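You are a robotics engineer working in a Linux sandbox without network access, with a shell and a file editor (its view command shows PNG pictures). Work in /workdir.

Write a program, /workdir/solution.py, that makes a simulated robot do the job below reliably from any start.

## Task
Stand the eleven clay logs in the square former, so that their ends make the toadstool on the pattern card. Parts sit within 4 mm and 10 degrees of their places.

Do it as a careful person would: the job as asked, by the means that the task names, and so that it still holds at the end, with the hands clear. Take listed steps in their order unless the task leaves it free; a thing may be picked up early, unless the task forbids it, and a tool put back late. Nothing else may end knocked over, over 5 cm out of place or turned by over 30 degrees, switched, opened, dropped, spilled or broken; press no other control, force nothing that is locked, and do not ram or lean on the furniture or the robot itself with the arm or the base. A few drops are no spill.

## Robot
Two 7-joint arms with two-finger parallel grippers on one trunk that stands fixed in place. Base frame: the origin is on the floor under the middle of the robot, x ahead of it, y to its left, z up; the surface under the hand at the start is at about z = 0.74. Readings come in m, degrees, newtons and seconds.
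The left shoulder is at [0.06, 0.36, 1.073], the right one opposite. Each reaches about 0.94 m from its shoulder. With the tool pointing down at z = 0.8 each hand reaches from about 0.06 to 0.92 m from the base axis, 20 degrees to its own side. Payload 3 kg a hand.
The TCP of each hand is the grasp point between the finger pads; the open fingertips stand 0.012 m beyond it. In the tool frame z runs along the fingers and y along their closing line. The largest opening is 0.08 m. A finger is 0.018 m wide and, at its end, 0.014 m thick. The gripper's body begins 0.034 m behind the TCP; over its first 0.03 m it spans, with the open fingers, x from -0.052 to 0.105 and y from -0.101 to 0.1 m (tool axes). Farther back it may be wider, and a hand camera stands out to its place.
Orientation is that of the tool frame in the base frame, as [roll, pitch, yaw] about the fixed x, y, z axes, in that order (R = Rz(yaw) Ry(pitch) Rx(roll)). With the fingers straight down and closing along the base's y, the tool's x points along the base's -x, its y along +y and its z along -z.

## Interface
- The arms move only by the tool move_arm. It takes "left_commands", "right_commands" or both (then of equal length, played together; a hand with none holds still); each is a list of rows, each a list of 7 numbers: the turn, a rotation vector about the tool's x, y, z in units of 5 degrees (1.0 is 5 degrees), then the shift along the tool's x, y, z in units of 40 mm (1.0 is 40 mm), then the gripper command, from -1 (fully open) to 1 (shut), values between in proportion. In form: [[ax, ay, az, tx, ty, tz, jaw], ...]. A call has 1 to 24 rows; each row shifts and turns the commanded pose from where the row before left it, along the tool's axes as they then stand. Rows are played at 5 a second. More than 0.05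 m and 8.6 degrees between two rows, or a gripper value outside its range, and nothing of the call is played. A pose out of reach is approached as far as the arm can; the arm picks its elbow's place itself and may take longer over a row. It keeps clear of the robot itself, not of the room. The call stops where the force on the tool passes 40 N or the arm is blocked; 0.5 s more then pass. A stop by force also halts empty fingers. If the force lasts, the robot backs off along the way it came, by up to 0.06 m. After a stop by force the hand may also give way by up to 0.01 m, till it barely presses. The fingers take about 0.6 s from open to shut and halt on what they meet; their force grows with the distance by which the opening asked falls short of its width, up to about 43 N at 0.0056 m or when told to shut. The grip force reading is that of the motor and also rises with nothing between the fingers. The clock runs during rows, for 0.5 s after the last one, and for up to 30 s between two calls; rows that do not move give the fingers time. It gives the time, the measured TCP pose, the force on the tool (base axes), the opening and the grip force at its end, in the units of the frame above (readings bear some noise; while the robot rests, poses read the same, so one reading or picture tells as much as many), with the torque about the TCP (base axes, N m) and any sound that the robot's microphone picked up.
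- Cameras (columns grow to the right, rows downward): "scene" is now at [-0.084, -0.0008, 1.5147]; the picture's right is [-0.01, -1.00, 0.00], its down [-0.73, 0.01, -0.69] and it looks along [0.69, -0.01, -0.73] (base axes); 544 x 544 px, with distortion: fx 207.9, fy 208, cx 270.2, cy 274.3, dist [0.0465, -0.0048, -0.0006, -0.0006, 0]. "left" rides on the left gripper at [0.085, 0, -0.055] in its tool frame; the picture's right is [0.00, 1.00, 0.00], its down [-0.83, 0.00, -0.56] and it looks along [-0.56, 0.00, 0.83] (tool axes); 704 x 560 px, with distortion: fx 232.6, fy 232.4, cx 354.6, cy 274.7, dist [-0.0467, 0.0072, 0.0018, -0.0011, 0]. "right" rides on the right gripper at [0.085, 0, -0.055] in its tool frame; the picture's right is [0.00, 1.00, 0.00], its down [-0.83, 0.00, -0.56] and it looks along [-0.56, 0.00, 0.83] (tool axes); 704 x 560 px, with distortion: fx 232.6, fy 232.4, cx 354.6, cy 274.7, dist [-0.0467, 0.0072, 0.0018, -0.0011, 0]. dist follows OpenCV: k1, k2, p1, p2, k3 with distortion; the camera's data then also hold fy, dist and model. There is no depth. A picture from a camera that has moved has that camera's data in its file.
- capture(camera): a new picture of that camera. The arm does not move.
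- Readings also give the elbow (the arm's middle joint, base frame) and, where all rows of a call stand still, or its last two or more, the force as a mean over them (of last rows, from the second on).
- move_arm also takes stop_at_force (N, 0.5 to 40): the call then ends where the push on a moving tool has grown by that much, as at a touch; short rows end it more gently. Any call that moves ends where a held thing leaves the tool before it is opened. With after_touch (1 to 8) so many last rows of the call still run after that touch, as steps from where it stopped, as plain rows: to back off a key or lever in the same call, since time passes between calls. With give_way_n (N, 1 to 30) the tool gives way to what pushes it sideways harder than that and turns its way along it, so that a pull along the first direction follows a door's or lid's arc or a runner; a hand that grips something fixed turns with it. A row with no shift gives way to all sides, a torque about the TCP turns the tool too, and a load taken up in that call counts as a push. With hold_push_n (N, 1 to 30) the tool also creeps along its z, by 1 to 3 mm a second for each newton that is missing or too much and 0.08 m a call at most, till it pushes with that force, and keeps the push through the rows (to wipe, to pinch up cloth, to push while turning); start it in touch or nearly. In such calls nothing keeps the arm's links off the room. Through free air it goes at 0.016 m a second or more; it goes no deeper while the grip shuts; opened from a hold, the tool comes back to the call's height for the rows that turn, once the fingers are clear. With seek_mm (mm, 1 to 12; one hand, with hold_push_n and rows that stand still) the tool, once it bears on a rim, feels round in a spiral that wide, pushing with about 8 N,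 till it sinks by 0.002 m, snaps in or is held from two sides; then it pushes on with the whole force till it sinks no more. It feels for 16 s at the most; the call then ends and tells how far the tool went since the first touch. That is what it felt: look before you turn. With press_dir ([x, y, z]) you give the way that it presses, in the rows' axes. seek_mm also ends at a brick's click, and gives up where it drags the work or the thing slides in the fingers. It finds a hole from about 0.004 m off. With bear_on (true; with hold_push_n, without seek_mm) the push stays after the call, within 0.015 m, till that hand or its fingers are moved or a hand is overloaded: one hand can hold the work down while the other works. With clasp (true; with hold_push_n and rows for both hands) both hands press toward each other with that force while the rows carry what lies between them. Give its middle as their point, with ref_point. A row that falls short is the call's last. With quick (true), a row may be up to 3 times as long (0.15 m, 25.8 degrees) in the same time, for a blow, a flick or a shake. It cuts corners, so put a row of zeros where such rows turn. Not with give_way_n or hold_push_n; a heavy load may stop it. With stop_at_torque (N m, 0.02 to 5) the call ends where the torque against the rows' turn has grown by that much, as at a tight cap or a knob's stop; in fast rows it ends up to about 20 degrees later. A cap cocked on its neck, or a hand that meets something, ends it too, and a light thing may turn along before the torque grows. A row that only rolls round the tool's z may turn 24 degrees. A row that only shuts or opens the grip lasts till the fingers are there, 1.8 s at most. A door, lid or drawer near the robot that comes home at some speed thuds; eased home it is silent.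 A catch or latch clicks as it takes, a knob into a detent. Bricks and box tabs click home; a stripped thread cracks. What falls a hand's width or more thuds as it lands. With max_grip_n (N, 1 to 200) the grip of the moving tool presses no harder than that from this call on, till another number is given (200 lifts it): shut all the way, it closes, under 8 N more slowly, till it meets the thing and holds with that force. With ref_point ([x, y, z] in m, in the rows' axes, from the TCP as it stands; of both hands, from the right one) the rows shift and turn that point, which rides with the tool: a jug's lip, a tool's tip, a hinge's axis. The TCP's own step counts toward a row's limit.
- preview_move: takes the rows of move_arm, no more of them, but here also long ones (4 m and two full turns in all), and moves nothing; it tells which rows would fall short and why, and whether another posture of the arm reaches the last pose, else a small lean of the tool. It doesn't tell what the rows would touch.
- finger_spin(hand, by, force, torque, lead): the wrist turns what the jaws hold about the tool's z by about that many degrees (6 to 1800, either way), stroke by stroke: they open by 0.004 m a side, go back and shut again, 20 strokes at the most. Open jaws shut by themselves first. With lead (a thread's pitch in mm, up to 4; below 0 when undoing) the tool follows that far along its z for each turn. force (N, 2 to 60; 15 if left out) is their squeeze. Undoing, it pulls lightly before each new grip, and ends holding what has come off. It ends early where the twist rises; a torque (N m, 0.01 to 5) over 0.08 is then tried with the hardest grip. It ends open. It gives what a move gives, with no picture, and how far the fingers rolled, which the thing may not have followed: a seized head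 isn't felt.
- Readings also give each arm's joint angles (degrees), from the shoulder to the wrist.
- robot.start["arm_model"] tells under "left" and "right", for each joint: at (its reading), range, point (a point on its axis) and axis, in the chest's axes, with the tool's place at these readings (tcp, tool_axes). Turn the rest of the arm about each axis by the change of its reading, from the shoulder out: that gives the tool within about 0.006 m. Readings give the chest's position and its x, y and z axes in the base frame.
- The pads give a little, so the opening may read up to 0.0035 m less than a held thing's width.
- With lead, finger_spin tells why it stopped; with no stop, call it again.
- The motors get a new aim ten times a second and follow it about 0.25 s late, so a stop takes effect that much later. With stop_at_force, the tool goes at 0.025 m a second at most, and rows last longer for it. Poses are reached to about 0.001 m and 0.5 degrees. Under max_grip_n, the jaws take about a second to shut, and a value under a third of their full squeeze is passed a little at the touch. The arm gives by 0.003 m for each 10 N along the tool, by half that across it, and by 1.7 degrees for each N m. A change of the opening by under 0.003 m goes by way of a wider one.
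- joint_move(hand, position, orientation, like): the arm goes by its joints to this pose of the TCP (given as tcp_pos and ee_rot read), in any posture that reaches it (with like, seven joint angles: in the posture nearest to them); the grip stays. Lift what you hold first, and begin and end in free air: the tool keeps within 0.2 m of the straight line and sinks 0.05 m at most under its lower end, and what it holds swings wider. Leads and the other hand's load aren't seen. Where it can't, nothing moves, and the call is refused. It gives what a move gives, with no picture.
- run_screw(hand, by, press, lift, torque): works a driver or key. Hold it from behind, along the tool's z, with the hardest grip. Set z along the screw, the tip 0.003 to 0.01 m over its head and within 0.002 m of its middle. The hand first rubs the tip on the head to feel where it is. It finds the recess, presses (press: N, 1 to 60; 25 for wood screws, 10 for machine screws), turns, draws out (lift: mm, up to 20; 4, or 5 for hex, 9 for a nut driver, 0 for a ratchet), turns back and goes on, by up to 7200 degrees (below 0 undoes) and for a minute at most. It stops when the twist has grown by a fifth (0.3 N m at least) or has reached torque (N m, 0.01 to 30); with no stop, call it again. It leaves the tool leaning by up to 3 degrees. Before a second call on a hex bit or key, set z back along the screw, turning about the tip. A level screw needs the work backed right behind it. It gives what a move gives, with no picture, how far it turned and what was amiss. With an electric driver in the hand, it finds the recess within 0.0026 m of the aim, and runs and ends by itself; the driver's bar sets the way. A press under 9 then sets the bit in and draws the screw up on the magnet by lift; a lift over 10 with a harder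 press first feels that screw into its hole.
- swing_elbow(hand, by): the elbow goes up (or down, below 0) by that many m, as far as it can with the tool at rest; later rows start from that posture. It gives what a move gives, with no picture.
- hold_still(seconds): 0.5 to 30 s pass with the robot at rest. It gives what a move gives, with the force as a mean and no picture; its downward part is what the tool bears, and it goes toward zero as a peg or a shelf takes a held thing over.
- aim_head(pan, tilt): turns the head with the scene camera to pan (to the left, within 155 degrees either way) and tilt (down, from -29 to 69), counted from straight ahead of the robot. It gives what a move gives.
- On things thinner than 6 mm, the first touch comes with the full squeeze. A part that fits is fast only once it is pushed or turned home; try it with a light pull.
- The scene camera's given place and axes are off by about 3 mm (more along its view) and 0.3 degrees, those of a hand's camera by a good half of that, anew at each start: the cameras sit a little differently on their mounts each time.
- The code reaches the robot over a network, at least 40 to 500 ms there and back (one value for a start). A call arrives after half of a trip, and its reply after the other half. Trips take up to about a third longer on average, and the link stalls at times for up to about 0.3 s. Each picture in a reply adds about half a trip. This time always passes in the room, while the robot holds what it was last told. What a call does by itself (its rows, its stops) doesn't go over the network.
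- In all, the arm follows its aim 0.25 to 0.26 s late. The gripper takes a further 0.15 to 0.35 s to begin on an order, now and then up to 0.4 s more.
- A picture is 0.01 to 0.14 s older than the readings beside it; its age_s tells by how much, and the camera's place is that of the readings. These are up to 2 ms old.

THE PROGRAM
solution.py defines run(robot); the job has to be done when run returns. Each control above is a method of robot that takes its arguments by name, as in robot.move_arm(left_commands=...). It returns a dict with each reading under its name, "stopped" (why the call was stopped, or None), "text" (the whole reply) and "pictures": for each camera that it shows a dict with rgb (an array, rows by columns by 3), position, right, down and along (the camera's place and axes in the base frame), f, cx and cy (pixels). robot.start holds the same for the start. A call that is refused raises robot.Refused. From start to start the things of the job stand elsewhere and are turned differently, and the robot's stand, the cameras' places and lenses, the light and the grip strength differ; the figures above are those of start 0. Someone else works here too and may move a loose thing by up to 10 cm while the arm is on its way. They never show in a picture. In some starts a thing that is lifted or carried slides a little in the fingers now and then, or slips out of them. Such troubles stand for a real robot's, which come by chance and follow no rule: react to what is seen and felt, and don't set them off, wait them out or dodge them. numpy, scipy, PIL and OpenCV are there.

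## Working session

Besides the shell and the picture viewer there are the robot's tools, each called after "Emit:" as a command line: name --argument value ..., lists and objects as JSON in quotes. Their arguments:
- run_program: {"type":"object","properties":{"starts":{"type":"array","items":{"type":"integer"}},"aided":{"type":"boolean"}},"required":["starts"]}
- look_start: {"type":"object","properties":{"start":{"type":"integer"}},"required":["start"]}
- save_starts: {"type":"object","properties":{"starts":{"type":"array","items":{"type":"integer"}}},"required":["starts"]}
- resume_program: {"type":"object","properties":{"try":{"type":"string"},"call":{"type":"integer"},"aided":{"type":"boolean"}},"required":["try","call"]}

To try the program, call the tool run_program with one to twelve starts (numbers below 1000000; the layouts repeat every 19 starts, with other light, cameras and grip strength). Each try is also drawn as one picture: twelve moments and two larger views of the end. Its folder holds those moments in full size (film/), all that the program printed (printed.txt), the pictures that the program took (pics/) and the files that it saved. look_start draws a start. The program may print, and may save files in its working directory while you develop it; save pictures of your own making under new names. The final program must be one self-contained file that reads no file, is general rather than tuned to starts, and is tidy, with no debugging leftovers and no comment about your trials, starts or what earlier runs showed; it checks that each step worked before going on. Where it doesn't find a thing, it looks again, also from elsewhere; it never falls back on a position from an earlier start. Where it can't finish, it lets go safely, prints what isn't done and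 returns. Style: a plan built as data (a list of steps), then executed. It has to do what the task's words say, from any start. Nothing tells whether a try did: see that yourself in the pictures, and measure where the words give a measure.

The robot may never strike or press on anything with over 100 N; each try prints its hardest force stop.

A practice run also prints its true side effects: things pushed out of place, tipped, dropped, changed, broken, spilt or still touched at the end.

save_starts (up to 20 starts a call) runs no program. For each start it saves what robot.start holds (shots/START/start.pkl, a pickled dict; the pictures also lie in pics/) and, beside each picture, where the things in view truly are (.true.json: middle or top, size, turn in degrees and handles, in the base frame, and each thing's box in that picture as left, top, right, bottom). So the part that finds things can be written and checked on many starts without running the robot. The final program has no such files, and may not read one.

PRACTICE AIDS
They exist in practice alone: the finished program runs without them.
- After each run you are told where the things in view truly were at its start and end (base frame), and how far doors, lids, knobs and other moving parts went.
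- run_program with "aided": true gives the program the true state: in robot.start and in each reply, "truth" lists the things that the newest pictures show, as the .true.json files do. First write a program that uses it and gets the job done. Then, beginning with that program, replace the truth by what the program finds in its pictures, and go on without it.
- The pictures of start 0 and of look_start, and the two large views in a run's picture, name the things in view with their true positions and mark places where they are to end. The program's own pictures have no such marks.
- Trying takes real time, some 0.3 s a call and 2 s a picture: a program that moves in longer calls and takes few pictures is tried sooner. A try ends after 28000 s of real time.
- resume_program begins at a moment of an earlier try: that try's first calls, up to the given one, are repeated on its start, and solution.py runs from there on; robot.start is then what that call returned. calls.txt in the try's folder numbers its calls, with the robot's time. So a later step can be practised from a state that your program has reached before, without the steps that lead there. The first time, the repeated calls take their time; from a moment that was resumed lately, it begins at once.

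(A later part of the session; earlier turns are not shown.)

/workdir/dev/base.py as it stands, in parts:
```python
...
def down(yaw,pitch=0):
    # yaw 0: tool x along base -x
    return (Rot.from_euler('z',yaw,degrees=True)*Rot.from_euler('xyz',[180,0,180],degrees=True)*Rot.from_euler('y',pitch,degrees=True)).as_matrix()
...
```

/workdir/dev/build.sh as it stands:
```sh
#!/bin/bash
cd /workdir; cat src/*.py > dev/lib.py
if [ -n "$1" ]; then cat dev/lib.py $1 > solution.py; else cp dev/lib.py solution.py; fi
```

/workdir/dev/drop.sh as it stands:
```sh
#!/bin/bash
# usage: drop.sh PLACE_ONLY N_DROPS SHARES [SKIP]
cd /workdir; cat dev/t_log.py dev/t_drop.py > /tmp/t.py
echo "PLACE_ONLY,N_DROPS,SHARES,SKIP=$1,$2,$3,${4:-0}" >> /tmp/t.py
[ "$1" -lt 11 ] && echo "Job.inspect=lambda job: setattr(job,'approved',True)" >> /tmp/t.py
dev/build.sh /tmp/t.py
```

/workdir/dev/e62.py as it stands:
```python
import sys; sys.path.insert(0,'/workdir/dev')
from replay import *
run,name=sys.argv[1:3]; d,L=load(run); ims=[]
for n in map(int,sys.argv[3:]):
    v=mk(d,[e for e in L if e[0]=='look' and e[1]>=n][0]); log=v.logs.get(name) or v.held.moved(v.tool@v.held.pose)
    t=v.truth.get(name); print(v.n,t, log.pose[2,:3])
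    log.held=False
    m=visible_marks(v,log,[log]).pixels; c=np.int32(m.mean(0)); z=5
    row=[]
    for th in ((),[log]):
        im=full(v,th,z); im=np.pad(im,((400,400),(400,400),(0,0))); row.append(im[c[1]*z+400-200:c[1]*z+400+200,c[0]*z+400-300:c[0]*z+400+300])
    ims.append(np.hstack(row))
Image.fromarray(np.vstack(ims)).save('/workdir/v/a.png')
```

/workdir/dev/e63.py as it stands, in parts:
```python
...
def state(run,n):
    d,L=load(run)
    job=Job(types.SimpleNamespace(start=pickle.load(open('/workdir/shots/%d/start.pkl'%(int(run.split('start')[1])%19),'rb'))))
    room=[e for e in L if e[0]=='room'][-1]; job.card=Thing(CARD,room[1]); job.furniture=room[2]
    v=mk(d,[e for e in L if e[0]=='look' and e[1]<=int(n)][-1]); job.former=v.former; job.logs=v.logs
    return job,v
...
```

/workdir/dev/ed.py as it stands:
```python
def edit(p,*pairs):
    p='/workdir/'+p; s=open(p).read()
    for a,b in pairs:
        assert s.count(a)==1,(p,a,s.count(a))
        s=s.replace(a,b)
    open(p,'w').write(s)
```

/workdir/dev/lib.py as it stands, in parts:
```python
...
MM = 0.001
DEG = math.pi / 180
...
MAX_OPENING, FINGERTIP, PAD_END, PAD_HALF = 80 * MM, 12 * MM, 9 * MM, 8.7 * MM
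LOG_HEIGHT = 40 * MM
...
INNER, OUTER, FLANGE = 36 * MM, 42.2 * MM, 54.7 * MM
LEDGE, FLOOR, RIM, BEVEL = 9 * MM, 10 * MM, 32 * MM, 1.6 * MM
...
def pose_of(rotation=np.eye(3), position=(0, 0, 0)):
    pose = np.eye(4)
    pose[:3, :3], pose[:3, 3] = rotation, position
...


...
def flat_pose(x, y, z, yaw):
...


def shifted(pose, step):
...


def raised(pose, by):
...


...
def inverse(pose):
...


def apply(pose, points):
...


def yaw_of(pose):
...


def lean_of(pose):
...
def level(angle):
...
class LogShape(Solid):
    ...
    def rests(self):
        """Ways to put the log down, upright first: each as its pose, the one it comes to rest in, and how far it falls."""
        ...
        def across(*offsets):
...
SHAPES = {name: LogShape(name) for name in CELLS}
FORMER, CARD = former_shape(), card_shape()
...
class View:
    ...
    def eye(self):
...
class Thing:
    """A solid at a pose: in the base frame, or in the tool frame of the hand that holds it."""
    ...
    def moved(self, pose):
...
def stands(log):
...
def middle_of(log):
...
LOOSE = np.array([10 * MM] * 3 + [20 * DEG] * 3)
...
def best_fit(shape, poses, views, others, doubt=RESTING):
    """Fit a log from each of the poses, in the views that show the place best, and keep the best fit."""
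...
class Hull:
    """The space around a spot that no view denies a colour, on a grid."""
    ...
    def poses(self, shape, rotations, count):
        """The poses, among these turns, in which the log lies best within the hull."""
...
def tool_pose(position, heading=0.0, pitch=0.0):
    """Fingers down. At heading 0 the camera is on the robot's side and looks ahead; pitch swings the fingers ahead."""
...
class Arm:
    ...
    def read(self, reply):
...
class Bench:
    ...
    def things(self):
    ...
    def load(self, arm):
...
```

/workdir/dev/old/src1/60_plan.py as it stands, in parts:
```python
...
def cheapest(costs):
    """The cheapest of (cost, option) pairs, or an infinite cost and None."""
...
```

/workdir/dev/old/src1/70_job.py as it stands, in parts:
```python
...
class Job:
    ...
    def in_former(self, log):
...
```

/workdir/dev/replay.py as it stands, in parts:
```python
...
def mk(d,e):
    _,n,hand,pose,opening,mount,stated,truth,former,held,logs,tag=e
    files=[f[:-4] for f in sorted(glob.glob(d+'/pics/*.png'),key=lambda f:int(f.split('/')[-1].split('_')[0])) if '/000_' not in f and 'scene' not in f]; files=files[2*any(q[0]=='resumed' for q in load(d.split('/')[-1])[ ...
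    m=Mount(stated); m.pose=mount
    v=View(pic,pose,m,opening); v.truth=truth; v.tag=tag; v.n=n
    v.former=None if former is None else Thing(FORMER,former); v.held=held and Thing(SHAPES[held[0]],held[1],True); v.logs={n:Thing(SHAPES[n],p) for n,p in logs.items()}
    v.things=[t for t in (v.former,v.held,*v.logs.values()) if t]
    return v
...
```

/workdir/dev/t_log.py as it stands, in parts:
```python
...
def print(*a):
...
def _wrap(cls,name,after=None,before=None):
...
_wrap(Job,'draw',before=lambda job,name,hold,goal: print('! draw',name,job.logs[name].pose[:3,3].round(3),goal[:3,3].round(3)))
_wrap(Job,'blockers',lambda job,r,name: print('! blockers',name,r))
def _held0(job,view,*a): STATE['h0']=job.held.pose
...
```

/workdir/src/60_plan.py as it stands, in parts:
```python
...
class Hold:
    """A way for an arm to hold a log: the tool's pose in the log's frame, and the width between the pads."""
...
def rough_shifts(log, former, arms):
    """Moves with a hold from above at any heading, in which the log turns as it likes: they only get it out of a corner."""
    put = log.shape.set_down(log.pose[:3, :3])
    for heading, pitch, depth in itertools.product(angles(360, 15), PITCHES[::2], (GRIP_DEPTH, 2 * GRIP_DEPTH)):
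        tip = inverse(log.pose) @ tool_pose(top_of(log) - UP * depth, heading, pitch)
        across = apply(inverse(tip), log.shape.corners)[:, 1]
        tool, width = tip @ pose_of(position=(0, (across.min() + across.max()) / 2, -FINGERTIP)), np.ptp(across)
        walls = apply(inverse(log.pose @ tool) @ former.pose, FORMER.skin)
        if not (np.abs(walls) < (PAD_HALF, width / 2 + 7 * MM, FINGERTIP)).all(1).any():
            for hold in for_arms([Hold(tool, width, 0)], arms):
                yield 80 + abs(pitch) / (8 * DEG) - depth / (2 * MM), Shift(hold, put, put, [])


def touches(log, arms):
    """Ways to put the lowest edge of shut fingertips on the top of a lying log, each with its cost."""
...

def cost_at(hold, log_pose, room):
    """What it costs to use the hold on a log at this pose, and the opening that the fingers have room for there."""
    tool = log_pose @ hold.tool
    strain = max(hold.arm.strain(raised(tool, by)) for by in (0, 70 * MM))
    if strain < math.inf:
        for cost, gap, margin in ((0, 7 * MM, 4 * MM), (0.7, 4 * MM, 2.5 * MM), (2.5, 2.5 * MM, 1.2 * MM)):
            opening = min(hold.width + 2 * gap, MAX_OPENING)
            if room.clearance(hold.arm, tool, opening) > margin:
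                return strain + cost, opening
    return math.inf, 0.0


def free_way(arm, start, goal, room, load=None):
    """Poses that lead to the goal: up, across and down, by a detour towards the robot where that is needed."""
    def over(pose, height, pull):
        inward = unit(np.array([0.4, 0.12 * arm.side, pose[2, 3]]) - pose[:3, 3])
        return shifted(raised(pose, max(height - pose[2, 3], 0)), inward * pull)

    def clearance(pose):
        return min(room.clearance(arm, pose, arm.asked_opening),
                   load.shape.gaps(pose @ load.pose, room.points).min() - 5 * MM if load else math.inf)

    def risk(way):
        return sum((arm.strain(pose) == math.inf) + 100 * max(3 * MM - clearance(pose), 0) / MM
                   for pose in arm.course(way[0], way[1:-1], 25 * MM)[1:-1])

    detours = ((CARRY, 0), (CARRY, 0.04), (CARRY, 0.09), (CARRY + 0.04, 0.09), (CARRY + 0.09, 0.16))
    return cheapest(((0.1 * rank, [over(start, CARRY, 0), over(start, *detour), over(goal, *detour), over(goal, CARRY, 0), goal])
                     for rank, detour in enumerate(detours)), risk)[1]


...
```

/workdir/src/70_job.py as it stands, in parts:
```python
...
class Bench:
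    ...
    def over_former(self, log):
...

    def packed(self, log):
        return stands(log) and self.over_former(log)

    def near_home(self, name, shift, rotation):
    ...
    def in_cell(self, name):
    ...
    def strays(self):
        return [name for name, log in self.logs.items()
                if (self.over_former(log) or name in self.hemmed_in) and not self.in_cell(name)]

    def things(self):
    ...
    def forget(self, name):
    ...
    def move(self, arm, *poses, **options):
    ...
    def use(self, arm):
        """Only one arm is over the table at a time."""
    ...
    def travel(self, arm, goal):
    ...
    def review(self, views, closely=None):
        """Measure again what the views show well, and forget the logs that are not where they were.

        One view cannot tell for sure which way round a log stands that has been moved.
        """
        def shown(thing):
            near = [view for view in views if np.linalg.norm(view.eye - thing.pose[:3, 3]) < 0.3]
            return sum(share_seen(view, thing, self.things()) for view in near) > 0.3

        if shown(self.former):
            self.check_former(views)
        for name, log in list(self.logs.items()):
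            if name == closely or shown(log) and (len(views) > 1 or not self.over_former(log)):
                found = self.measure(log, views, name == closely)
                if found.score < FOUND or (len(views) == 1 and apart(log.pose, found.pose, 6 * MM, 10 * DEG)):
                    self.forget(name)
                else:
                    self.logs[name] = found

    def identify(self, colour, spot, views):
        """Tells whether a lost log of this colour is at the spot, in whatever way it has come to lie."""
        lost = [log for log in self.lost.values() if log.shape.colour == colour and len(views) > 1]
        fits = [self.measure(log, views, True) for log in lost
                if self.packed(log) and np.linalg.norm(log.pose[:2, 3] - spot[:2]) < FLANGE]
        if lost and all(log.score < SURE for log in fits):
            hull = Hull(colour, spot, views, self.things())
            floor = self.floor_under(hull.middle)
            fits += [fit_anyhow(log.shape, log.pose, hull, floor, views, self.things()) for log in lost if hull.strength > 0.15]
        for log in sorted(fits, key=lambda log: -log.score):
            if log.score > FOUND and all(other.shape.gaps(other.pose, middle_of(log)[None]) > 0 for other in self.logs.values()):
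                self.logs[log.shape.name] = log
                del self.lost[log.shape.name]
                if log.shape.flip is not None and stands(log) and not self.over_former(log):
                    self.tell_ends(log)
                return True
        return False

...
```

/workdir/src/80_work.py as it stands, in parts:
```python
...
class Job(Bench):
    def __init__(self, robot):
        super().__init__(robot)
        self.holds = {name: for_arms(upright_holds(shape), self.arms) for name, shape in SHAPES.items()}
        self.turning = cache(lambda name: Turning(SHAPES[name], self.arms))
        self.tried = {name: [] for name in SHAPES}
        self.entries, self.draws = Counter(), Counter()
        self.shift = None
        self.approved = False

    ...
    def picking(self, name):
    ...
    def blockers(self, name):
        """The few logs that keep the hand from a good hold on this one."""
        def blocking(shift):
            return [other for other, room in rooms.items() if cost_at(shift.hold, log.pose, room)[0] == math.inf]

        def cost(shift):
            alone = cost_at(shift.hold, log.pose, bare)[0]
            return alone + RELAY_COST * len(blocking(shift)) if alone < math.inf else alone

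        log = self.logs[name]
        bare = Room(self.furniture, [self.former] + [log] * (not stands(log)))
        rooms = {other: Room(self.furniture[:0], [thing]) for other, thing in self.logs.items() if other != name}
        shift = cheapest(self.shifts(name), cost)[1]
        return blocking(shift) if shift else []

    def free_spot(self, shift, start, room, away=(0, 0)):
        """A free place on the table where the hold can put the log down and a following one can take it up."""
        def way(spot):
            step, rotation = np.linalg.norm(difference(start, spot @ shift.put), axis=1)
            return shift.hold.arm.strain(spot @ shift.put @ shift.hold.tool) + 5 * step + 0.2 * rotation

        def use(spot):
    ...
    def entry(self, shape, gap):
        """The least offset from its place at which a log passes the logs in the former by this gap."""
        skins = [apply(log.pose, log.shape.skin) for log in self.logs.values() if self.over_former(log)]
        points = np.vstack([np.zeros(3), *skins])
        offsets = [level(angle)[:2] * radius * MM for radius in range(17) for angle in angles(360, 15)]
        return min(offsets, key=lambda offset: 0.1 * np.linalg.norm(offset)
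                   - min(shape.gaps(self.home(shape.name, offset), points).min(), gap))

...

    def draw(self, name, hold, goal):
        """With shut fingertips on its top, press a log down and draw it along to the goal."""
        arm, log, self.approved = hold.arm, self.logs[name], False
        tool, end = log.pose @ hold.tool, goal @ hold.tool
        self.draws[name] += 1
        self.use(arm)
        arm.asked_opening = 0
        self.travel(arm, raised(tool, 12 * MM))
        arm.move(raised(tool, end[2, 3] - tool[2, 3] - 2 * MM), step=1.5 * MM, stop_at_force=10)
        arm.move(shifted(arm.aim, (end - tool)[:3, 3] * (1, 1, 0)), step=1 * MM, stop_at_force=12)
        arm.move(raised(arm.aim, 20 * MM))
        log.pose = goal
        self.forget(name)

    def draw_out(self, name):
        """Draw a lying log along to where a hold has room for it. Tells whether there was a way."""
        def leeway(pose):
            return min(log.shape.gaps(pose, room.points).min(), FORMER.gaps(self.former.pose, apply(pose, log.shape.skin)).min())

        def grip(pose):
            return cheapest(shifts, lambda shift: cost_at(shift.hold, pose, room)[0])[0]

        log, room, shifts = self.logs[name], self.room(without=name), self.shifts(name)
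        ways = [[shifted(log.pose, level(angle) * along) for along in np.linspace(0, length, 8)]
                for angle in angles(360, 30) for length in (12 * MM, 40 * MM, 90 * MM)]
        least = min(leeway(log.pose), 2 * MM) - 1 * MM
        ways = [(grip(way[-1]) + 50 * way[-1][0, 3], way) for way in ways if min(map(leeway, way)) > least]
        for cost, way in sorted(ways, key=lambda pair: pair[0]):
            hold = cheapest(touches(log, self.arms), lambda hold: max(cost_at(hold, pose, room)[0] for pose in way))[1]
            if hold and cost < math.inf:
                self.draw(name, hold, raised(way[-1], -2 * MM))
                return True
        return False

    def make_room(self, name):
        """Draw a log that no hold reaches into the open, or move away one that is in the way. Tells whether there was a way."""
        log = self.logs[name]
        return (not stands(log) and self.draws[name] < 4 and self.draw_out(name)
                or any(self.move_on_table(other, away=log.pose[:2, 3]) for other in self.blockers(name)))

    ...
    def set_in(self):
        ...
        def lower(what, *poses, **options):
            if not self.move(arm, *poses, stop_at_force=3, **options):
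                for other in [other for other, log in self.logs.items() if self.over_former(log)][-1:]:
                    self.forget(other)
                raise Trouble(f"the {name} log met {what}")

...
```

```bash
cd /workdir; export OMP_NUM_THREADS=1; cat > /tmp/p.py <<'EOF'
import sys; sys.path.insert(0,'dev'); from ed import edit
edit('src/60_plan.py',
("""        across = apply(inverse(tip), log.shape.corners)[:, 1]
        tool, width = tip @ pose_of(position=(0, (across.min() + across.max()) / 2, -FINGERTIP)), np.ptp(across)
        walls = apply(inverse(log.pose @ tool) @ former.pose, FORMER.skin)
        if not (np.abs(walls) < (PAD_HALF, width / 2 + 7 * MM, FINGERTIP)).all(1).any():
""","""        along, across, beyond = apply(inverse(tip), log.shape.skin).T
        tool, width = tip @ pose_of(position=(0, (across.min() + across.max()) / 2, -FINGERTIP)), np.ptp(across)
        met = across[(np.abs(along) < PAD_HALF) & (beyond < -MM)]
        walls = apply(inverse(log.pose @ tool) @ former.pose, FORMER.skin)
        walls = (np.abs(walls) < (PAD_HALF, width / 2 + 7 * MM, FINGERTIP)).all(1)
        if len(met) and np.ptp(met) > np.ptp(across[np.abs(along) < PAD_HALF]) - 2 * MM and not walls.any():
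"""),
("""def cost_at(hold, log_pose, room):
""",'''def tippings(log, former):
    """Ways for shut fingertips to push a log that lies in the former against a wall, and to raise its other end till it stands.

    Each comes with its cost, which is higher where the log is then upside down.
    """
    for side, heading in itertools.product(angles(360, 90), angles(360, 180)):
        wall = former.pose @ flat_pose(0, 0, FLOOR, side) @ flat_pose(-INNER, 0, 0, 0)
        pose = inverse(wall) @ log.pose
        if abs(pose[0, 2]) > 0.8:
            skin, middle = apply(pose, log.shape.skin), middle_of(log.moved(pose))[1]
            start = (skin[np.abs(skin[:, 1] - middle) < 16 * MM, 0].max() + 2.5 * MM, 2 * MM)
            first, last = np.array([(LOG_HEIGHT - 2 * MM, 2 * MM), (skin[:, 2].max() - 8 * MM, LOG_HEIGHT - 1 * MM)])
            arc = [start] + [first * math.cos(angle) + last * math.sin(angle) for angle in angles(91, 15)]
            yield 30 * (pose[0, 2] < 0), [wall @ tool_pose((x + PAD_HALF, middle, z + FINGERTIP), heading) for x, z in arc]


def cost_at(hold, log_pose, room):
'''),
("""def free_way(arm,""",'''def cost_along(hold, log_poses, room):
    return max(cost_at(hold, pose, room)[0] for pose in log_poses)


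def free_way(arm,'''))
edit('src/80_work.py',
("""        shift = cheapest(self.shifts(name), cost)[1]
        return blocking(shift) if shift else []
""","""        shift = cheapest(self.shifts(name), cost)[1]
        return blocking(shift) if shift else [other for other in self.in_former() if other != name and self.over_former(log)]

    def tipping(self, log):
        \"\"\"The cost of the best way to tip up a log that lies alone in the former, the arm for it, and its way.\"\"\"
        room, ways = self.room(without=log.shape.name), tippings(log, self.former) if self.in_former() == [log.shape.name] else []
        return cheapest((cost + cost_along(Hold(np.eye(4), 0, 0, arm=arm), way, room), (arm, way))
                        for cost, way in ways for arm in self.arms)
"""),
("skins = [apply(log.pose, log.shape.skin) for log in self.logs.values() if self.over_former(log)]","skins = [apply(self.logs[name].pose, SHAPES[name].skin) for name in self.in_former()]"),
("for other in [other for other, log in self.logs.items() if self.over_former(log)][-1:]:","for other in self.in_former()[-1:]:"),
('''    def draw(self, name, hold, goal):
        """With shut fingertips on its top, press a log down and draw it along to the goal."""
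        arm, log, self.approved = hold.arm, self.logs[name], False
        tool, end = log.pose @ hold.tool, goal @ hold.tool
        self.draws[name] += 1
        self.use(arm)
        arm.asked_opening = 0
        self.travel(arm, raised(tool, 12 * MM))
''','''    # With shut fingertips

    def poise(self, name, arm, pose):
        self.pushes[name] += 1
        self.use(arm)
        arm.asked_opening, self.approved = 0, False
        self.travel(arm, pose)

    def tip_up(self, name):
        """Stand a log that lies flat in the former on its end. Tells whether there was a way."""
        log = self.logs[name]
        arm, way = self.tipping(log)[1] or (None, None)
        if not arm or abs(lean_of(log.pose) - 90 * DEG) > 6 * DEG:
            return False
        self.poise(name, arm, raised(way[0], RIM))
        if arm.move(way[0], step=2 * MM, stop_at_force=5):
            arm.move(*way, step=1.5 * MM, stop_at_force=18)
        arm.move(raised(arm.aim, RIM))
        self.forget(name)
        return True

    def draw(self, name, hold, goal):
        """Press on the top of a log and draw it along to the goal."""
        arm, log = hold.arm, self.logs[name]
        tool, end = log.pose @ hold.tool, goal @ hold.tool
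        self.poise(name, arm, raised(tool, 12 * MM))
'''),
('''        """Draw a lying log along to where a hold has room for it. Tells whether there was a way."""
''','''        """Draw a lying log along to where there is room to hold it or to tip it up. Tells whether there was a way."""
'''),
('''        def grip(pose):
            return cheapest(shifts, lambda shift: cost_at(shift.hold, pose, room)[0])[0]

        log, room, shifts = self.logs[name], self.room(without=name), self.shifts(name)
        ways = [[shifted(log.pose, level(angle) * along) for along in np.linspace(0, length, 8)]
                for angle in angles(360, 30) for length in (12 * MM, 40 * MM, 90 * MM)]
        least = min(leeway(log.pose), 2 * MM) - 1 * MM
        ways = [(grip(way[-1]) + 50 * way[-1][0, 3], way) for way in ways if min(map(leeway, way)) > least]
        for cost, way in sorted(ways, key=lambda pair: pair[0]):
            hold = cheapest(touches(log, self.arms), lambda hold: max(cost_at(hold, pose, room)[0] for pose in way))[1]
            if hold and cost < math.inf:
                self.draw(name, hold, raised(way[-1], -2 * MM))
                return True
        return False
''','''        def onward(pose):
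            gripping = cheapest(shifts, lambda shift: cost_at(shift.hold, pose, room)[0])[0]
            return min(gripping, self.tipping(log.moved(pose))[0]) + 50 * pose[0, 3]

        log, room, shifts, ways = self.logs[name], self.room(without=name), self.shifts(name), []
        least = min(leeway(log.pose) - 1 * MM, -1 * MM)
        for angle in yaw_of(self.former.pose) + angles(360, 30):
            track = (shifted(log.pose, level(angle) * along * MM) for along in range(0, 91, 2))
            track = list(itertools.takewhile(lambda pose: leeway(pose) > least, track))
            ways += [(onward(track[end]), track[end::-5]) for end in {min(end, len(track) - 1) for end in (6, 20, 45)} if end > 1]
        for cost, way in sorted(ways, key=lambda pair: pair[0]):
            hold = cheapest(touches(log, self.arms), lambda hold: cost_along(hold, [log.pose, *way], room))[1]
            if hold and cost < math.inf:
                self.draw(name, hold, raised(way[0], -2 * MM))
                return True
        return False
'''),
('''        """Draw a log that no hold reaches into the open, or move away one that is in the way. Tells whether there was a way."""
        log = self.logs[name]
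        return (not stands(log) and self.draws[name] < 4 and self.draw_out(name)
''','''        """Push about a log that no hold reaches, or move away one that is in the way. Tells whether there was a way."""
        log = self.logs[name]
        return (not stands(log) and self.pushes[name] < 6 and (self.tip_up(name) or self.draw_out(name))
'''))
s=open('src/80_work.py').read().replace('self.draws','self.pushes'); open('src/80_work.py','w').write(s)
edit('src/70_job.py',
("""    def packed(self, log):
""","""    def in_former(self):
        return [name for name, log in self.logs.items() if self.over_former(log)]

    def packed(self, log):
"""),
("""        return [name for name, log in self.logs.items()
                if (self.over_former(log) or name in self.hemmed_in) and not self.in_cell(name)]
""","""        return [name for name in self.logs if name in (*self.in_former(), *self.hemmed_in) and not self.in_cell(name)]
"""),
("        if shown(self.former):\n","        if shown(self.former) and (len(views) > 1 or closely in self.in_former()):\n"),
("stands(log) and not self.over_former(log):\n                    self.tell_ends","stands(log) and not self.near_home(log.shape.name, RIM - FLOOR, 15 * DEG):\n                    self.tell_ends"))
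edit('dev/t_log.py',("_wrap(Job,'blockers'","_wrap(Job,'tip_up',lambda job,r,name: r and print('! tipped',name))\n_wrap(Job,'blockers'"))
EOF
python /tmp/p.py; dev/build.sh; cat > dev/e69.py <<'EOF'
from e63 import *
job,v=state('040_start81',27); others={n:l for n,l in job.logs.items() if n!='brown'}; rng=np.random.default_rng(int(sys.argv[1]))
def draw(name,hold,goal): out.append(np.round((goal-job.logs[name].pose)[:2,3]*1e3).tolist()); job.logs[name].pose=raised(goal,2*MM)
job.draw=draw
for name in sys.argv[2:]:
  sh=SHAPES[name]; ends=sorted({e for _,e,_ in sh.rests[2:]}); res=[]; t=time.time()
  while len(res)<8:
    P=job.former.pose@flat_pose(*rng.uniform(-.03,.03,2),FLOOR,rng.integers(4)*math.pi/2+rng.normal()*0.25)@sh.rests[rng.choice(ends)][0]
    m=np.abs(apply(inverse(job.former.pose)@P,sh.corners)[:,:2]).max()
    if not 0.031<m<0.036: continue
    job.logs={**others,name:Thing(sh,P)}; out=[]
    for k in range(2):
      pk=job.picking(name); c=cheapest(job.shifts(name),lambda s: pk(s.hold))[0]
      if c<math.inf: out.append(round(float(c))); break
      c=job.tipping(job.logs[name])[0]
      if c<math.inf: out.append('tip %d'%c); break
      if not job.draw_out(name): out.append('STUCK'); break
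    res.append(out)
  print(name,res,round(time.time()-t),flush=True)
EOF
cd dev; (python e69.py 1 brown cream 'small red' > /tmp/a.txt 2>&1 &  python e69.py 2 brown 'large red' 'medium red' > /tmp/b.txt 2>&1; wait); cat /tmp/a.txt /tmp/b.txt
```

```text
brown [[[0.0, -12.0], 'tip 0'], ['tip 30'], ['tip 32'], ['tip 0'], ['tip 32'], [[9.0, 5.0], 'tip 0'], [[-18.0, -0.0], 'tip 0'], ['tip 30']] 50
cream [[[0.0, -12.0], 8], [28], [[26.0, -15.0], 11], [17], [13], [28], [28], [[19.0, 11.0], 19]] 67
small red [['tip 32'], [[10.0, -6.0], 'tip 0'], [[-8.0, 14.0], 'tip 0'], ['tip 30'], ['tip 2'], [16], ['tip 2'], [[23.0, -13.0], 'tip 2']] 60
brown [['tip 30'], [[0.0, -18.0], 'tip 0'], ['tip 0'], ['tip 30'], ['tip 30'], ['tip 30'], [[7.0, -4.0], 'tip 0'], ['tip 32']] 40
large red [[76], [77], [11], [77], [31], [24], ['tip 0'], [34]] 19
medium red [['tip 0'], [[-23.0, 13.0], 'tip 0'], [[0.0, -12.0], 'tip 0'], [[23.0, -13.0], 'tip 0'], ['tip 0'], [[0.0, -12.0], 'tip 0'], ['tip 0'], [34]] 76
```

```bash
cd /workdir; dev/drop.sh 2 0 "[1.0]" 0; echo "CAP=450" >> solution.py
```

```text
(no output)
```

Emit:
resume_program --try "034_start81" --call 26 --aided true

```text
start 81: the program ran to its end; ended at 795 s after 257 calls; force stops 0; side effects: none; picture: runs/041_start81/film.png
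truly, at the start (base frame, m): square cane former middle [0.717, 0.045, 0.756], turned -90.0 degrees; dark green clay log middle [0.656, 0.154, 0.76], turned -163.0 degrees; light green clay log middle [0.813, 0.074, 0.76], turned -32.0 degrees; small blue clay log middle [0.542, 0.025, 0.76], turned -176.0 degrees; cream clay log middle [0.832, 0.264, 0.76], turned 83.0 degrees; large blue clay log middle [0.834, -0.07, 0.76], turned 58.0 degrees; brown clay log middle [0.52, -0.043, 0.76], turned 73.0 degrees; small red clay log middle [0.581, -0.066, 0.76], turned -124.0 degrees; large red clay log middle [0.808, 0.21, 0.76], turned 60.0 degrees; medium red clay log middle [0.676, 0.218, 0.76], turned -36.0 degrees; yellow clay log middle [0.662, -0.111, 0.76], turned -92.0 degrees; curved blue clay log middle [0.607, 0.244, 0.76], turned -85.0 degrees; tiny purple toadstool middle [0.519, 0.412, 0.758], turned -90.0 degrees; stone well middle [0.587, 0.41, 0.75], turned -90.0 degrees; baking pin middle [0.672, -0.335, 0.818], turned -90.0 degrees; baking pin middle [0.722, -0.335, 0.818], turned -90.0 degrees
truly, at the end (base frame, m): square cane former middle [0.717, 0.046, 0.756], turned -90.0 degrees; dark green clay log middle [0.656, 0.154, 0.76], turned -163.0 degrees; light green clay log middle [0.813, 0.074, 0.76], turned -32.0 degrees; small blue clay log middle [0.542, 0.025, 0.76], turned -176.0 degrees; cream clay log middle [0.832, 0.264, 0.76], turned 83.0 degrees; large blue clay log middle [0.834, -0.07, 0.76], turned 58.0 degrees; brown clay log middle [0.718, 0.046, 0.77], turned 180.0 degrees; small red clay log middle [0.581, -0.066, 0.76], turned -124.0 degrees; large red clay log middle [0.717, 0.024, 0.77], turned 180.0 degrees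; medium red clay log middle [0.676, 0.218, 0.76], turned -36.0 degrees; yellow clay log middle [0.662, -0.111, 0.76], turned -92.0 degrees; curved blue clay log middle [0.607, 0.244, 0.76], turned -85.0 degrees; tiny yellow toadstool middle [0.532, 0.477, 0.758], turned -90.0 degrees; rose arch middle [0.655, 0.484, 0.768], turned -82.0 degrees; orange snail middle [0.596, 0.483, 0.756], turned -70.0 degrees; tiny orange toadstool middle [0.482, 0.547, 0.758], turned -90.0 degrees
#27 ! draw brown [0.717 0.07  0.757] [0.717 0.078 0.755]
#50 ! tipped brown
#201 ! ends brown lean 0 true tilt 0
#226 large red: the large red log has moved in the fingers.
#255 The toadstool stands in the former.
```

Emit:
resume_program --try "034_start73" --call 97 --aided true

```text
start 73: the program ran to its end; ended at 991 s after 302 calls; force stops 0; side effects: none; picture: runs/042_start73/film.png
truly, at the start (base frame, m): square cane former middle [0.736, -0.116, 0.756], turned -113.0 degrees; dark green clay log middle [0.846, -0.056, 0.76], turned 75.0 degrees; light green clay log middle [0.675, 0.098, 0.76], turned 133.0 degrees; small blue clay log middle [0.696, 0.032, 0.76], turned -85.0 degrees; cream clay log middle [0.738, 0.154, 0.76], turned -150.0 degrees; large blue clay log middle [0.62, -0.265, 0.76], turned -174.0 degrees; brown clay log middle [0.801, 0.029, 0.76], turned 135.0 degrees; small red clay log middle [0.532, -0.159, 0.76], turned 126.0 degrees; large red clay log middle [0.522, 0.054, 0.76], turned -8.0 degrees; medium red clay log middle [0.738, -0.292, 0.76], turned 15.0 degrees; yellow clay log middle [0.609, -0.041, 0.76], turned -21.0 degrees; curved blue clay log middle [0.739, -0.373, 0.76], turned 52.0 degrees; baking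 pin middle [0.672, -0.485, 0.818], turned -90.0 degrees; baking pin middle [0.722, -0.485, 0.818], turned -90.0 degrees; blue garden seat middle [0.649, 0.26, 0.755], turned -102.0 degrees; stone well middle [0.587, 0.26, 0.75], turned -90.0 degrees
truly, at the end (base frame, m): square cane former middle [0.737, -0.117, 0.756], turned -113.0 degrees; dark green clay log middle [0.846, -0.056, 0.76], turned 75.0 degrees; light green clay log middle [0.675, 0.098, 0.76], turned 133.0 degrees; small blue clay log middle [0.696, 0.032, 0.76], turned -85.0 degrees; cream clay log middle [0.738, 0.154, 0.76], turned -150.0 degrees; large blue clay log middle [0.62, -0.265, 0.76], turned -174.0 degrees; brown clay log middle [0.738, -0.116, 0.77], turned -113.0 degrees; small red clay log middle [0.532, -0.159, 0.76], turned 126.0 degrees; large red clay log middle [0.757, -0.126, 0.77], turned -110.0 degrees; medium red clay log middle [0.738, -0.292, 0.76], turned 15.0 degrees; yellow clay log middle [0.609, -0.041, 0.76], turned -21.0 degrees; curved blue clay log middle [0.739, -0.373, 0.76], turned 52.0 degrees; baking pin middle [0.672, -0.485, 0.818], turned -90.0 degrees; garden base middle [0.632, 0.512, 0.753], turned -90.0 degrees; baking pin middle [0.722, -0.485, 0.818], turned -90.0 degrees; tiny orange toadstool middle [0.482, 0.397, 0.758], turned -90.0 degrees
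#94 know where every log is: the large red log is not to be seen.
#191 ! draw brown [ 0.751 -0.123  0.754] [ 0.762 -0.127  0.752]
#210 ! tipped brown
#227 ! ends brown lean 0 true tilt 0
#300 The toadstool stands in the former.
```

```bash
cd /workdir; f(){ grep -v "former 0\.\|held\|preview\|joint_move" $1 | sed 's/stopped in row//' | cut -c1-170; }; f runs/041_start81/log.txt | head -62; echo; f runs/042_start73/log.txt | head -60
```

```text
   #19 forget brown survey
#19 survey [[85.2, -0.1, -53.8], [83.6, 0.7, -54.2]] 0.68 {} ['brown']
   #27 measure brown 4 0.36 err centre [ 3.7 -1.5 12.7] tilt 90 vs 0 at (2.0 2.2 -1.3|0.0 0.2 -0.4)
#27 identify brown [0.717 0.045] 4 True 3s brown 0.61 centre [ 0.  -0.2 -0.5] tilt 90 vs 90
#27 ! draw brown [0.717 0.07  0.757] [0.717 0.078 0.755]
   #34 forget brown draw
   #43 measure large red 4 0.56 err (0.7 0.6 -0.0|-0.0 0.0 1.8) 
   #43 measure large blue 4 0.59 err (0.2 -0.1 -0.0|-0.0 0.0 0.3) 
#43 identify brown [0.717 0.045] 4 True 2s brown 0.74 centre [ 0.7 -0.2 -1.5] tilt 90 vs 90
   #50 forget brown tip_up
#50 ! tipped brown
   #58 measure large red 4 0.50 err (0.4 0.7 -0.0|-0.0 0.0 1.9) 
   #58 measure large blue 4 0.54 err (0.6 1.0 -0.0|-0.0 -0.0 0.6) 
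#58 identify brown [0.717 0.045] 4 True 2s brown 0.76 centre [ 0.5  0.2 -1.5] tilt 167 vs 13
#59 pick brown left rough cost 0.0 pitch 0 roll 0 w 64.4 closing [ 1. -0.  0.] put lean 13 put pitch 0
   #62 measure brown 1 0.69 err centre [ 0.1  0.6 -0.5] tilt 167 vs 14 at (2.0 -28.8 0.7|0.1 -21.4 177.7)
   width 63.1 (0.0 0.0 -0.3|0.0 0.0 0.0)
   #69 STOP  8 (left hand): touch [0.5856, 0.1037, 0.7796] [0.3, -0.6, 0.5] []
   #71 forget brown let_go
#79 identify brown [0.585 0.104] 4 True 1s brown 0.73 centre [ 0.2 -0.2 -0.5] tilt 90 vs 90
#80 pick brown left rough cost 0.9 pitch -0 roll -0 w 40.0 closing [0. 0. 1.] put lean 90 put pitch -0
   #83 measure brown 1 0.91 err centre [ 0.8 -0.5 -0.5] tilt 90 vs 90 
   width 39.3 (-0.0 -0.5 0.0|0.0 0.0 0.0)
   #90 STOP  6 (left hand): touch [0.5614, 0.1345, 0.756] [0.5, -0.1, -0.2] []
   #92 forget brown let_go
   #100 measure dark green 4 0.57 err (-0.7 0.3 -0.0|0.0 -0.0 0.1) 
#100 identify brown [0.56  0.134] 4 True 2s brown 0.74 centre [ 0.3 -0.2 -1.4] tilt 90 vs 90
#101 pick brown left rough cost 1.6 pitch -29 roll 0 w 40.0 closing [-0. -0. -1.] put lean 90 put pitch 60
   #103 measure brown 1 0.88 err centre [ 0.4  0.2 -0.9] tilt 90 vs 90 
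   width 39.4 (-0.4 -0.3 0.0|0.0 0.0 0.0)
   #110 STOP  7 (left hand): touch [0.5242, 0.1561, 0.78] [1.3, -0.7, 0.8] []
   #112 forget brown let_go
#124 identify brown [0.535 0.164] 4 True 2s brown 0.77 centre [ 0.   0.3 -1.4] tilt 90 vs 90
#125 pick brown left rough cost 0.9 pitch 0 roll 0 w 40.0 closing [-0. -0. -1.] put lean 90 put pitch 0
   #128 measure brown 1 0.92 err centre [ 0.8  0.2 -0.5] tilt 90 vs 90 
   width 39.4 (-0.2 -0.3 0.0|0.0 0.0 0.0)
   #135 STOP  7 (left hand): touch [0.5356, 0.1334, 0.7564] [0.4, -0.3, 0.4] []
   #137 forget brown let_go
   #145 measure dark green 4 0.58 err (-1.0 0.2 -0.0|0.0 -0.0 -0.1) 
#145 identify brown [0.535 0.134] 4 True 2s brown 0.72 centre [ 0.3  0.2 -1.2] tilt 90 vs 90
#146 pick brown left rough cost 1.5 pitch -30 roll 0 w 40.0 closing [-0. -0. -1.] put lean 90 put pitch 60
   #149 measure brown 1 0.87 err centre [ 0.7  0.3 -0.8] tilt 90 vs 90 
   width 39.2 (0.1 0.2 0.0|0.0 0.0 0.0)
   #156 STOP  6 (left hand): touch [0.4986, 0.1277, 0.7793] [0.0, -0.4, 0.6] []
   #158 forget brown let_go
#170 identify brown [0.51  0.134] 4 True 2s brown 0.50 centre [ 3.   2.  -0.9] tilt 90 vs 93
#172 pick brown right rough cost 0.6 pitch -35 roll 0 w 64.3 closing [-1.  0.  0.] put lean 0 put pitch 58
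   #174 measure brown 1 0.96 err centre [ 0.   0.4 -0.1] tilt 90 vs 90 
   width 62.7 (-0.0 -0.0 0.1|0.0 0.0 0.0)
   #182 STOP  5 (right hand): touch [0.4583, 0.0015, 0.7754] [-0.7, -0.1, 0.1] []
   #184 forget brown let_go
#201 ! ends brown lean 0 true tilt 0
#201 identify brown [0.46  0.014] 4 True 2s brown 0.64 (-0.3 0.5 0.0|0.0 0.0 -0.0)
#201 pick brown left firm cost 0.0 pitch 0 roll 0 w 11.0 closing [0. 1. 0.] put lean 0 put pitch 0
   #205 measure brown 1 0.85 err (-1.1 0.4 0.0|-0.0 -0.0 0.1) 
   width 10.9 (0.4 0.0 0.5|0.0 0.0 0.0)
   #220 measure brown 1 1.07 err (-0.7 -0.1 -0.0|0.0 0.0 0.1) at (-0.6 -0.8 0.0|-0.0 -0.0 -0.1)
      true: brown (0 -0.7 0|-0 -0 -0.1)
#220 pick large red left firm cost 0.0 pitch 0 roll 0 w 36.7 closing [-1.  0.  0.] put lean 0 put pitch 0
   #222 measure large red 1 0.89 err (-0.2 -0.5 -0.0|-0.0 -0.0 -0.4) 
   width 35.8 (-0.0 -0.1 0.1|0.0 0.0 0.0)
#226 Trying to stand the large red log in its place: the large red log has moved in the fingers.

   #19 forget large red survey
   #19 forget brown survey
#19 survey [[85.2, -1.4, -53.8], [86.2, 2.2, -56.2]] 0.65 {} ['large red', 'brown']
#29 identify red [0.653 0.333] 4 False 0s
#38 identify red [0.65  0.324] 4 False 0s
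#47 identify red [0.266 0.328] 4 False 0s
#74 identify red [0.658 0.344] 4 False 0s
#83 identify red [ 0.758 -0.112] 4 False 2s
#94 identify red [ 0.774 -0.152] 4 False 3s
#94 Trying to know where every log is: the large red log is not to be seen.
#105 identify red [0.653 0.333] 4 False 0s
#114 identify red [0.65  0.324] 4 False 0s
#123 identify red [0.266 0.328] 4 False 0s
#150 identify red [0.658 0.344] 4 False 0s
#160 identify red [ 0.77  -0.116] 4 True 3s large red 0.72 centre [ 0.1  0.1 -0.2] tilt 90 vs 90
   #169 measure large red 4 0.82 err centre [ 0.3 -0.1 -0.1] tilt 90 vs 90 at (25.3 -29.3 25.6|-76.9 -47.2 16.1)
   #169 measure brown 4 0.16 err centre [ 3.4 -1.8  4.1] tilt 90 vs 0 at (0.5 -2.3 -9.9|0.0 0.0 1.0)
#169 identify brown [ 0.735 -0.116] 4 True 2s brown 0.64 centre [ 0.1 -0.2 -1. ] tilt 90 vs 90
#170 pick large red right rough cost 0.5 pitch -11 roll 0 w 40.0 closing [0. 0. 1.] put lean 90 put pitch 10
   #173 measure large red 1 0.92 err centre [ 0.1  0.2 -0.4] tilt 90 vs 90 at (8.6 1.8 25.4|-23.9 -99.6 84.0)
   width 39.5 (-0.2 -0.9 0.0|0.0 0.0 0.0)
   #181 STOP  7 (right hand): touch [0.5373, -0.0694, 0.7678] [0.6, 0.0, 0.1] []
   #183 forget large red let_go
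#191 identify red [ 0.535 -0.072] 4 True 1s large red 0.79 centre [-0.3 -0.3  0. ] tilt 90 vs 90
#191 ! draw brown [ 0.751 -0.123  0.754] [ 0.762 -0.127  0.752]
   #196 forget brown draw
#204 identify brown [ 0.736 -0.116] 4 True 1s brown 0.78 centre [ 0.2 -0.4 -0.5] tilt 90 vs 90
   #210 forget brown tip_up
#210 ! tipped brown
#227 ! ends brown lean 0 true tilt 0
#227 identify brown [ 0.735 -0.116] 4 True 1s brown 0.84 (-0.1 -0.4 0.0|0.0 0.0 -0.4)
#228 pick brown right firm cost 0.0 pitch 0 roll 0 w 11.0 closing [-0. -1.  0.] put lean 0 put pitch 0
   #230 measure brown 1 0.99 err (-0.2 -0.4 0.0|-0.0 0.0 -0.3) at (3.2 29.2 -0.0|-0.0 0.0 0.0)
   width 10.9 (1.3 -0.0 0.8|0.0 0.0 0.0)
   #238 STOP  6 (right hand): touch [0.6848, -0.2209, 0.7841] [-0.3, 0.3, 1.3] []
   #242 measure curved blue 1 0.54 err (-0.2 -0.1 0.0|0.0 -0.0 0.1) 
   #242 measure brown 1 0.84 err (0.5 -0.4 0.0|0.0 0.0 -0.3) 
#242 pick brown right firm cost 0.0 pitch -0 roll -0 w 11.0 closing [-0. -1.  0.] put lean 0 put pitch 0
   #244 measure brown 1 0.78 err (-0.0 -0.3 0.0|-0.0 0.0 -0.1) 
   width 10.6 (-0.7 0.0 0.1|0.0 0.0 0.0)
   #259 measure brown 1 1.05 err (0.2 -0.4 0.0|0.0 -0.0 0.0) at (-0.3 0.6 0.0|-0.0 0.0 0.4)
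      true: brown (-0.5 1 -0|-0.4)
#260 pick large red right rough cost 0.9 pitch -32 roll 0 w 36.5 closing [1. 0. 0.] put lean 0 put pitch 58
   #262 measure large red 1 0.89 err centre [ 0.1 -0.1  0. ] tilt 90 vs 90 
   width 36.0 (-0.0 -0.1 0.4|0.0 0.0 0.0)
   #270 STOP  5 (right hand): touch [0.5331, -0.0719, 0.7744] [-0.1, 0.3, 0.4] []
   #272 forget large red let_go
   #281 measure brown 4 0.99 err  at (-0.6 0.9 0.0|-0.5 -0.2 -0.5)
#281 identify red [ 0.535 -0.072] 4 True 1s large red 0.87 (0.3 0.1 0.0|0.0 0.0 -0.2)
#281 pick large red right firm cost 0.0 pitch 0 roll 0 w 36.7 closing [1. 0. 0.] put lean 0 put pitch 0
   #283 measure large red 1 0.89 err (0.5 0.1 -0.0|0.0 0.0 0.1) 
   width 36.0 (-0.0 0.7 0.6|0.0 0.0 0.0)
   #295 STOP  11 (right hand): touch [0.7621, -0.1278, 0.7953] [0.3, 0.4, -0.1] []
   #299 measure large red 1 1.06 err (0.3 -0.8 0.0|0.0 -0.0 -0.6) at (0.7 -0.6 0.0|0.0 0.0 2.8)
      true: brown (-1.1 -0.7 -0|-0.4) large r (0.3 0.1 -0|-0 0 3.4)
#300 The toadstool stands in the former.
```

```bash
cd /workdir; export OMP_NUM_THREADS=1; cat > dev/e71.py <<'EOF'
from e63 import *
import re
def cases(pat):
  for d in sorted(glob.glob('/workdir/runs/'+pat)):
    run=d.split('/')[-1]
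    for m in re.finditer(r'#(\d+) identify ([a-z ]+) \[ *(\S+) +(\S+) *\] (\d) (\w+) (\d+)s ?(.*)',open(d+'/log.txt').read()):
        n=int(m[1]); _,L=load(run); es=[e for e in L if e[0]=='look' and e[1]<=n and e[11]=='look_at'][-int(m[5]):]
        if int(m[5])<2: continue
        spot=np.array([float(m[3]),float(m[4])]); T={}
        for e in es: T.update(e[7])
        for name,t in T.items():
            if name in SHAPES and SHAPES[name].colour==m[2] and np.linalg.norm(t['centre'][:2]-spot)<0.045 and t['foot_top_z'][0]>0.7425 or name in SHAPES and SHAPES[name].colour==m[2] and np.linalg.norm(t['centre'][:2]-spot)<0.045 and t['tilt'] not in (0,90,180):
                if t['tilt']>8: yield run,n,name,spot,es,t,m[8]
def setup(run,n,name,spot,es):
    job,v=state(run,n); d,L=load(run); views=[mk(d,e) for e in es]; job.logs.pop(name,None); others=job.things()
    return job,views,others,Hull(SHAPES[name].colour,spot,views,others)
if __name__=='__main__':
  for run,n,name,spot,es,t,res in cases(sys.argv[1]):
    job,views,others,hull=setup(run,n,name,spot,es); shape=SHAPES[name]
    print(run,n,name,t['tilt'],t['foot_top_z'],res,'hull %.2f'%hull.strength,(hull.middle-t['centre'])*1e3)
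    for seed in range(3):
        t0=time.time(); poses=hull.poses(shape,Rotation.random(2500,seed).as_matrix(),40); t1=time.time()
        r=best_fit(shape,poses,views,others,LOOSE); print('    %.2f'%r.score,(apply(r.pose,shape.middle)-t['centre'])*1e3,round(lean_of(r.pose)/DEG),'%.1f %.1f s'%(t1-t0,time.time()-t1))
EOF
cd dev; python e71.py '042*'
```

```text
042_start73 83 large red 90 [0.757, 0.797]  hull 0.23 [  9.  -2. -16.]
    0.31 [ 11.93   7.91 -17.21] 119 0.2 0.9 s
    0.23 [14.34  4.66 -5.88] 122 0.2 0.8 s
    0.25 [ 14.89   5.57 -15.09] 49 0.2 0.8 s
042_start73 160 large red 90 [0.757, 0.797] large red 0.72 centre [ 0.1  0.1 -0.2] tilt 90 vs 90 hull 0.32 [ 27. -27. -22.]
    0.26 [ 29.61 -18.5  -14.86] 94 0.2 0.8 s
    0.28 [ 13.53 -21.53  -9.93] 112 0.2 0.9 s
    0.26 [ 14.16 -13.59 -16.78] 111 0.2 0.8 s
042_start73 169 brown 90 [0.75, 0.761] brown 0.64 centre [ 0.1 -0.2 -1. ] tilt 90 vs 90 hull 0.38 [ 18. -21.   2.]
    0.36 [22.85 -6.14 -1.47] 96 0.2 0.8 s
    0.37 [18.71 -5.43  3.97] 73 0.2 0.8 s
    0.37 [19.91 -7.44 -1.33] 98 0.2 0.8 s
042_start73 204 brown 90 [0.75, 0.761] brown 0.78 centre [ 0.2 -0.4 -0.5] tilt 90 vs 90 hull 0.09 [-39. -26.  -4.]
    0.09 [-25.95 -15.68  -8.74] 65 0.2 0.8 s
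    0.23 [-31.76 -15.04  -9.36] 100 0.2 0.8 s
    0.17 [-28.23 -24.91 -13.24] 76 0.2 0.8 s
```

```bash
cd /workdir; ls runs/042_start73/pics | grep png$ | head -8; ls runs/042_start73/pics | grep -c png$; ls runs/040_start81/pics | grep png$| head -5; ls runs/040_start81/pics | grep -c png$; python - <<'EOF'
import pickle
for r in ('042_start73','040_start81'):
    L=pickle.load(open(f'/workdir/runs/{r}/log.pkl','rb')); print(sum(e[0]=='look' for e in L))
EOF
```

```text
123_right.png
124_left.png
125_right.png
129_left.png
131_left.png
134_left.png
136_left.png
139_right.png
109
038_left.png
039_right.png
044_left.png
046_left.png
049_left.png
29
106
27
```

```bash
cd /workdir; export OMP_NUM_THREADS=1; cat > /tmp/p.py <<'EOF'
import sys; sys.path.insert(0,'dev'); from ed import edit
edit('dev/replay.py',("files=files[2*any(q[0]=='resumed' for q in load(d.split('/')[-1])[1]):]","files=files[-sum(q[0]=='look' for q in load(d.split('/')[-1])[1]):]"))
EOF
python /tmp/p.py; cd dev; python e71.py '042*'
```

```text
042_start73 83 large red 90 [0.757, 0.797]  hull 0.99 [-3.  1. -7.]
    0.27 [1.2  3.62 6.04] 140 0.2 0.9 s
    0.25 [-3.59  8.02 -0.89] 160 0.2 0.9 s
    0.26 [-0.9   4.1  -6.31] 24 0.2 0.9 s
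042_start73 160 large red 90 [0.757, 0.797] large red 0.72 centre [ 0.1  0.1 -0.2] tilt 90 vs 90 hull 0.97 [ 0.  0. -4.]
    0.78 [ 0.12  0.07 -0.24] 90 0.2 0.8 s
    0.57 [ 0.72  0.36 -0.18] 90 0.2 0.8 s
    0.57 [ 0.53  0.28 -0.32] 90 0.2 0.9 s
042_start73 169 brown 90 [0.75, 0.761] brown 0.64 centre [ 0.1 -0.2 -1. ] tilt 90 vs 90 hull 0.60 [ -9. -15.   2.]
    0.62 [ 0.7  -0.34  8.69] 84 0.2 0.9 s
    0.62 [ 0.62 -0.27  9.22] 94 0.2 0.9 s
    0.62 [ 0.68 -0.34  8.47] 83 0.2 0.9 s
042_start73 204 brown 90 [0.75, 0.761] brown 0.78 centre [ 0.2 -0.4 -0.5] tilt 90 vs 90 hull 0.81 [3. 7. 5.]
    0.82 [ 0.16 -0.36 -0.17] 90 0.2 1.0 s
    0.83 [ 0.16 -0.36 -0.17] 90 0.2 1.0 s
    0.83 [ 0.16 -0.36 -0.17] 90 0.2 1.0 s
```

```bash
cd /workdir/dev; export OMP_NUM_THREADS=1; cat > e72.py <<'EOF'
from e71 import *
for run,n,name,spot,es,t,res in cases(sys.argv[1]):
    if len(sys.argv)>2 and str(n) not in sys.argv[2:]: continue
    job,views,others,hull=setup(run,n,name,spot,es); shape=SHAPES[name]
    for N in (2500,500):
      out=[]
      for seed in range(12):
        poses=hull.poses(shape,Rotation.random(N,seed).as_matrix(),40)
        r=best_fit(shape,poses,views,others,LOOSE); e=np.linalg.norm(apply(r.pose,shape.middle)-t['centre'])*1e3
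        out.append('%.2f%s'%(r.score,'*' if e<2 and min(abs(lean_of(r.pose)/DEG-a) for a in (t['tilt'],180-t['tilt']))<4 else ' '))
      print(run,n,name,t['tilt'],N,*out,flush=True)
EOF
python e72.py '042*' 83 160; python e62.py 042_start73 'large red' 163 165 167 169
```

```text
042_start73 83 large red 90 2500 0.27  0.25  0.26  0.27  0.28  0.25  0.31  0.30  0.26  0.32  0.28  0.28 
042_start73 83 large red 90 500 0.36  0.42  0.41  0.48  0.82* 0.42  0.51  0.49  0.45  0.41  0.44  0.40 
042_start73 160 large red 90 2500 0.78* 0.57* 0.57* 0.57* 0.57* 0.50  0.48  0.78* 0.49  0.51  0.49  0.57*
042_start73 160 large red 90 500 0.78* 0.57* 0.57* 0.78* 0.57* 0.78* 0.57* 0.77* 0.78* 0.77* 0.78* 0.78*
163 {'name': 'large red clay log', 'centre': [0.749, -0.113, 0.777], 'size': [0.037, 0.028, 0.04], 'yaw': 18.0, 'tilt': 90, 'foot_top_z': [0.757, 0.797]} [ 0.35 -0.94 -0.  ]
165 {'name': 'large red clay log', 'centre': [0.749, -0.113, 0.777], 'size': [0.037, 0.028, 0.04], 'yaw': 18.0, 'tilt': 90, 'foot_top_z': [0.757, 0.797]} [ 0.35 -0.94 -0.  ]
167 {'name': 'large red clay log', 'centre': [0.749, -0.113, 0.777], 'size': [0.037, 0.028, 0.04], 'yaw': 18.0, 'tilt': 90, 'foot_top_z': [0.757, 0.797]} [ 0.35 -0.94 -0.  ]
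169 {'name': 'large red clay log', 'centre': [0.749, -0.113, 0.777], 'size': [0.037, 0.028, 0.04], 'yaw': 18.0, 'tilt': 90, 'foot_top_z': [0.757, 0.797]} [ 0.35 -0.94 -0.  ]
```

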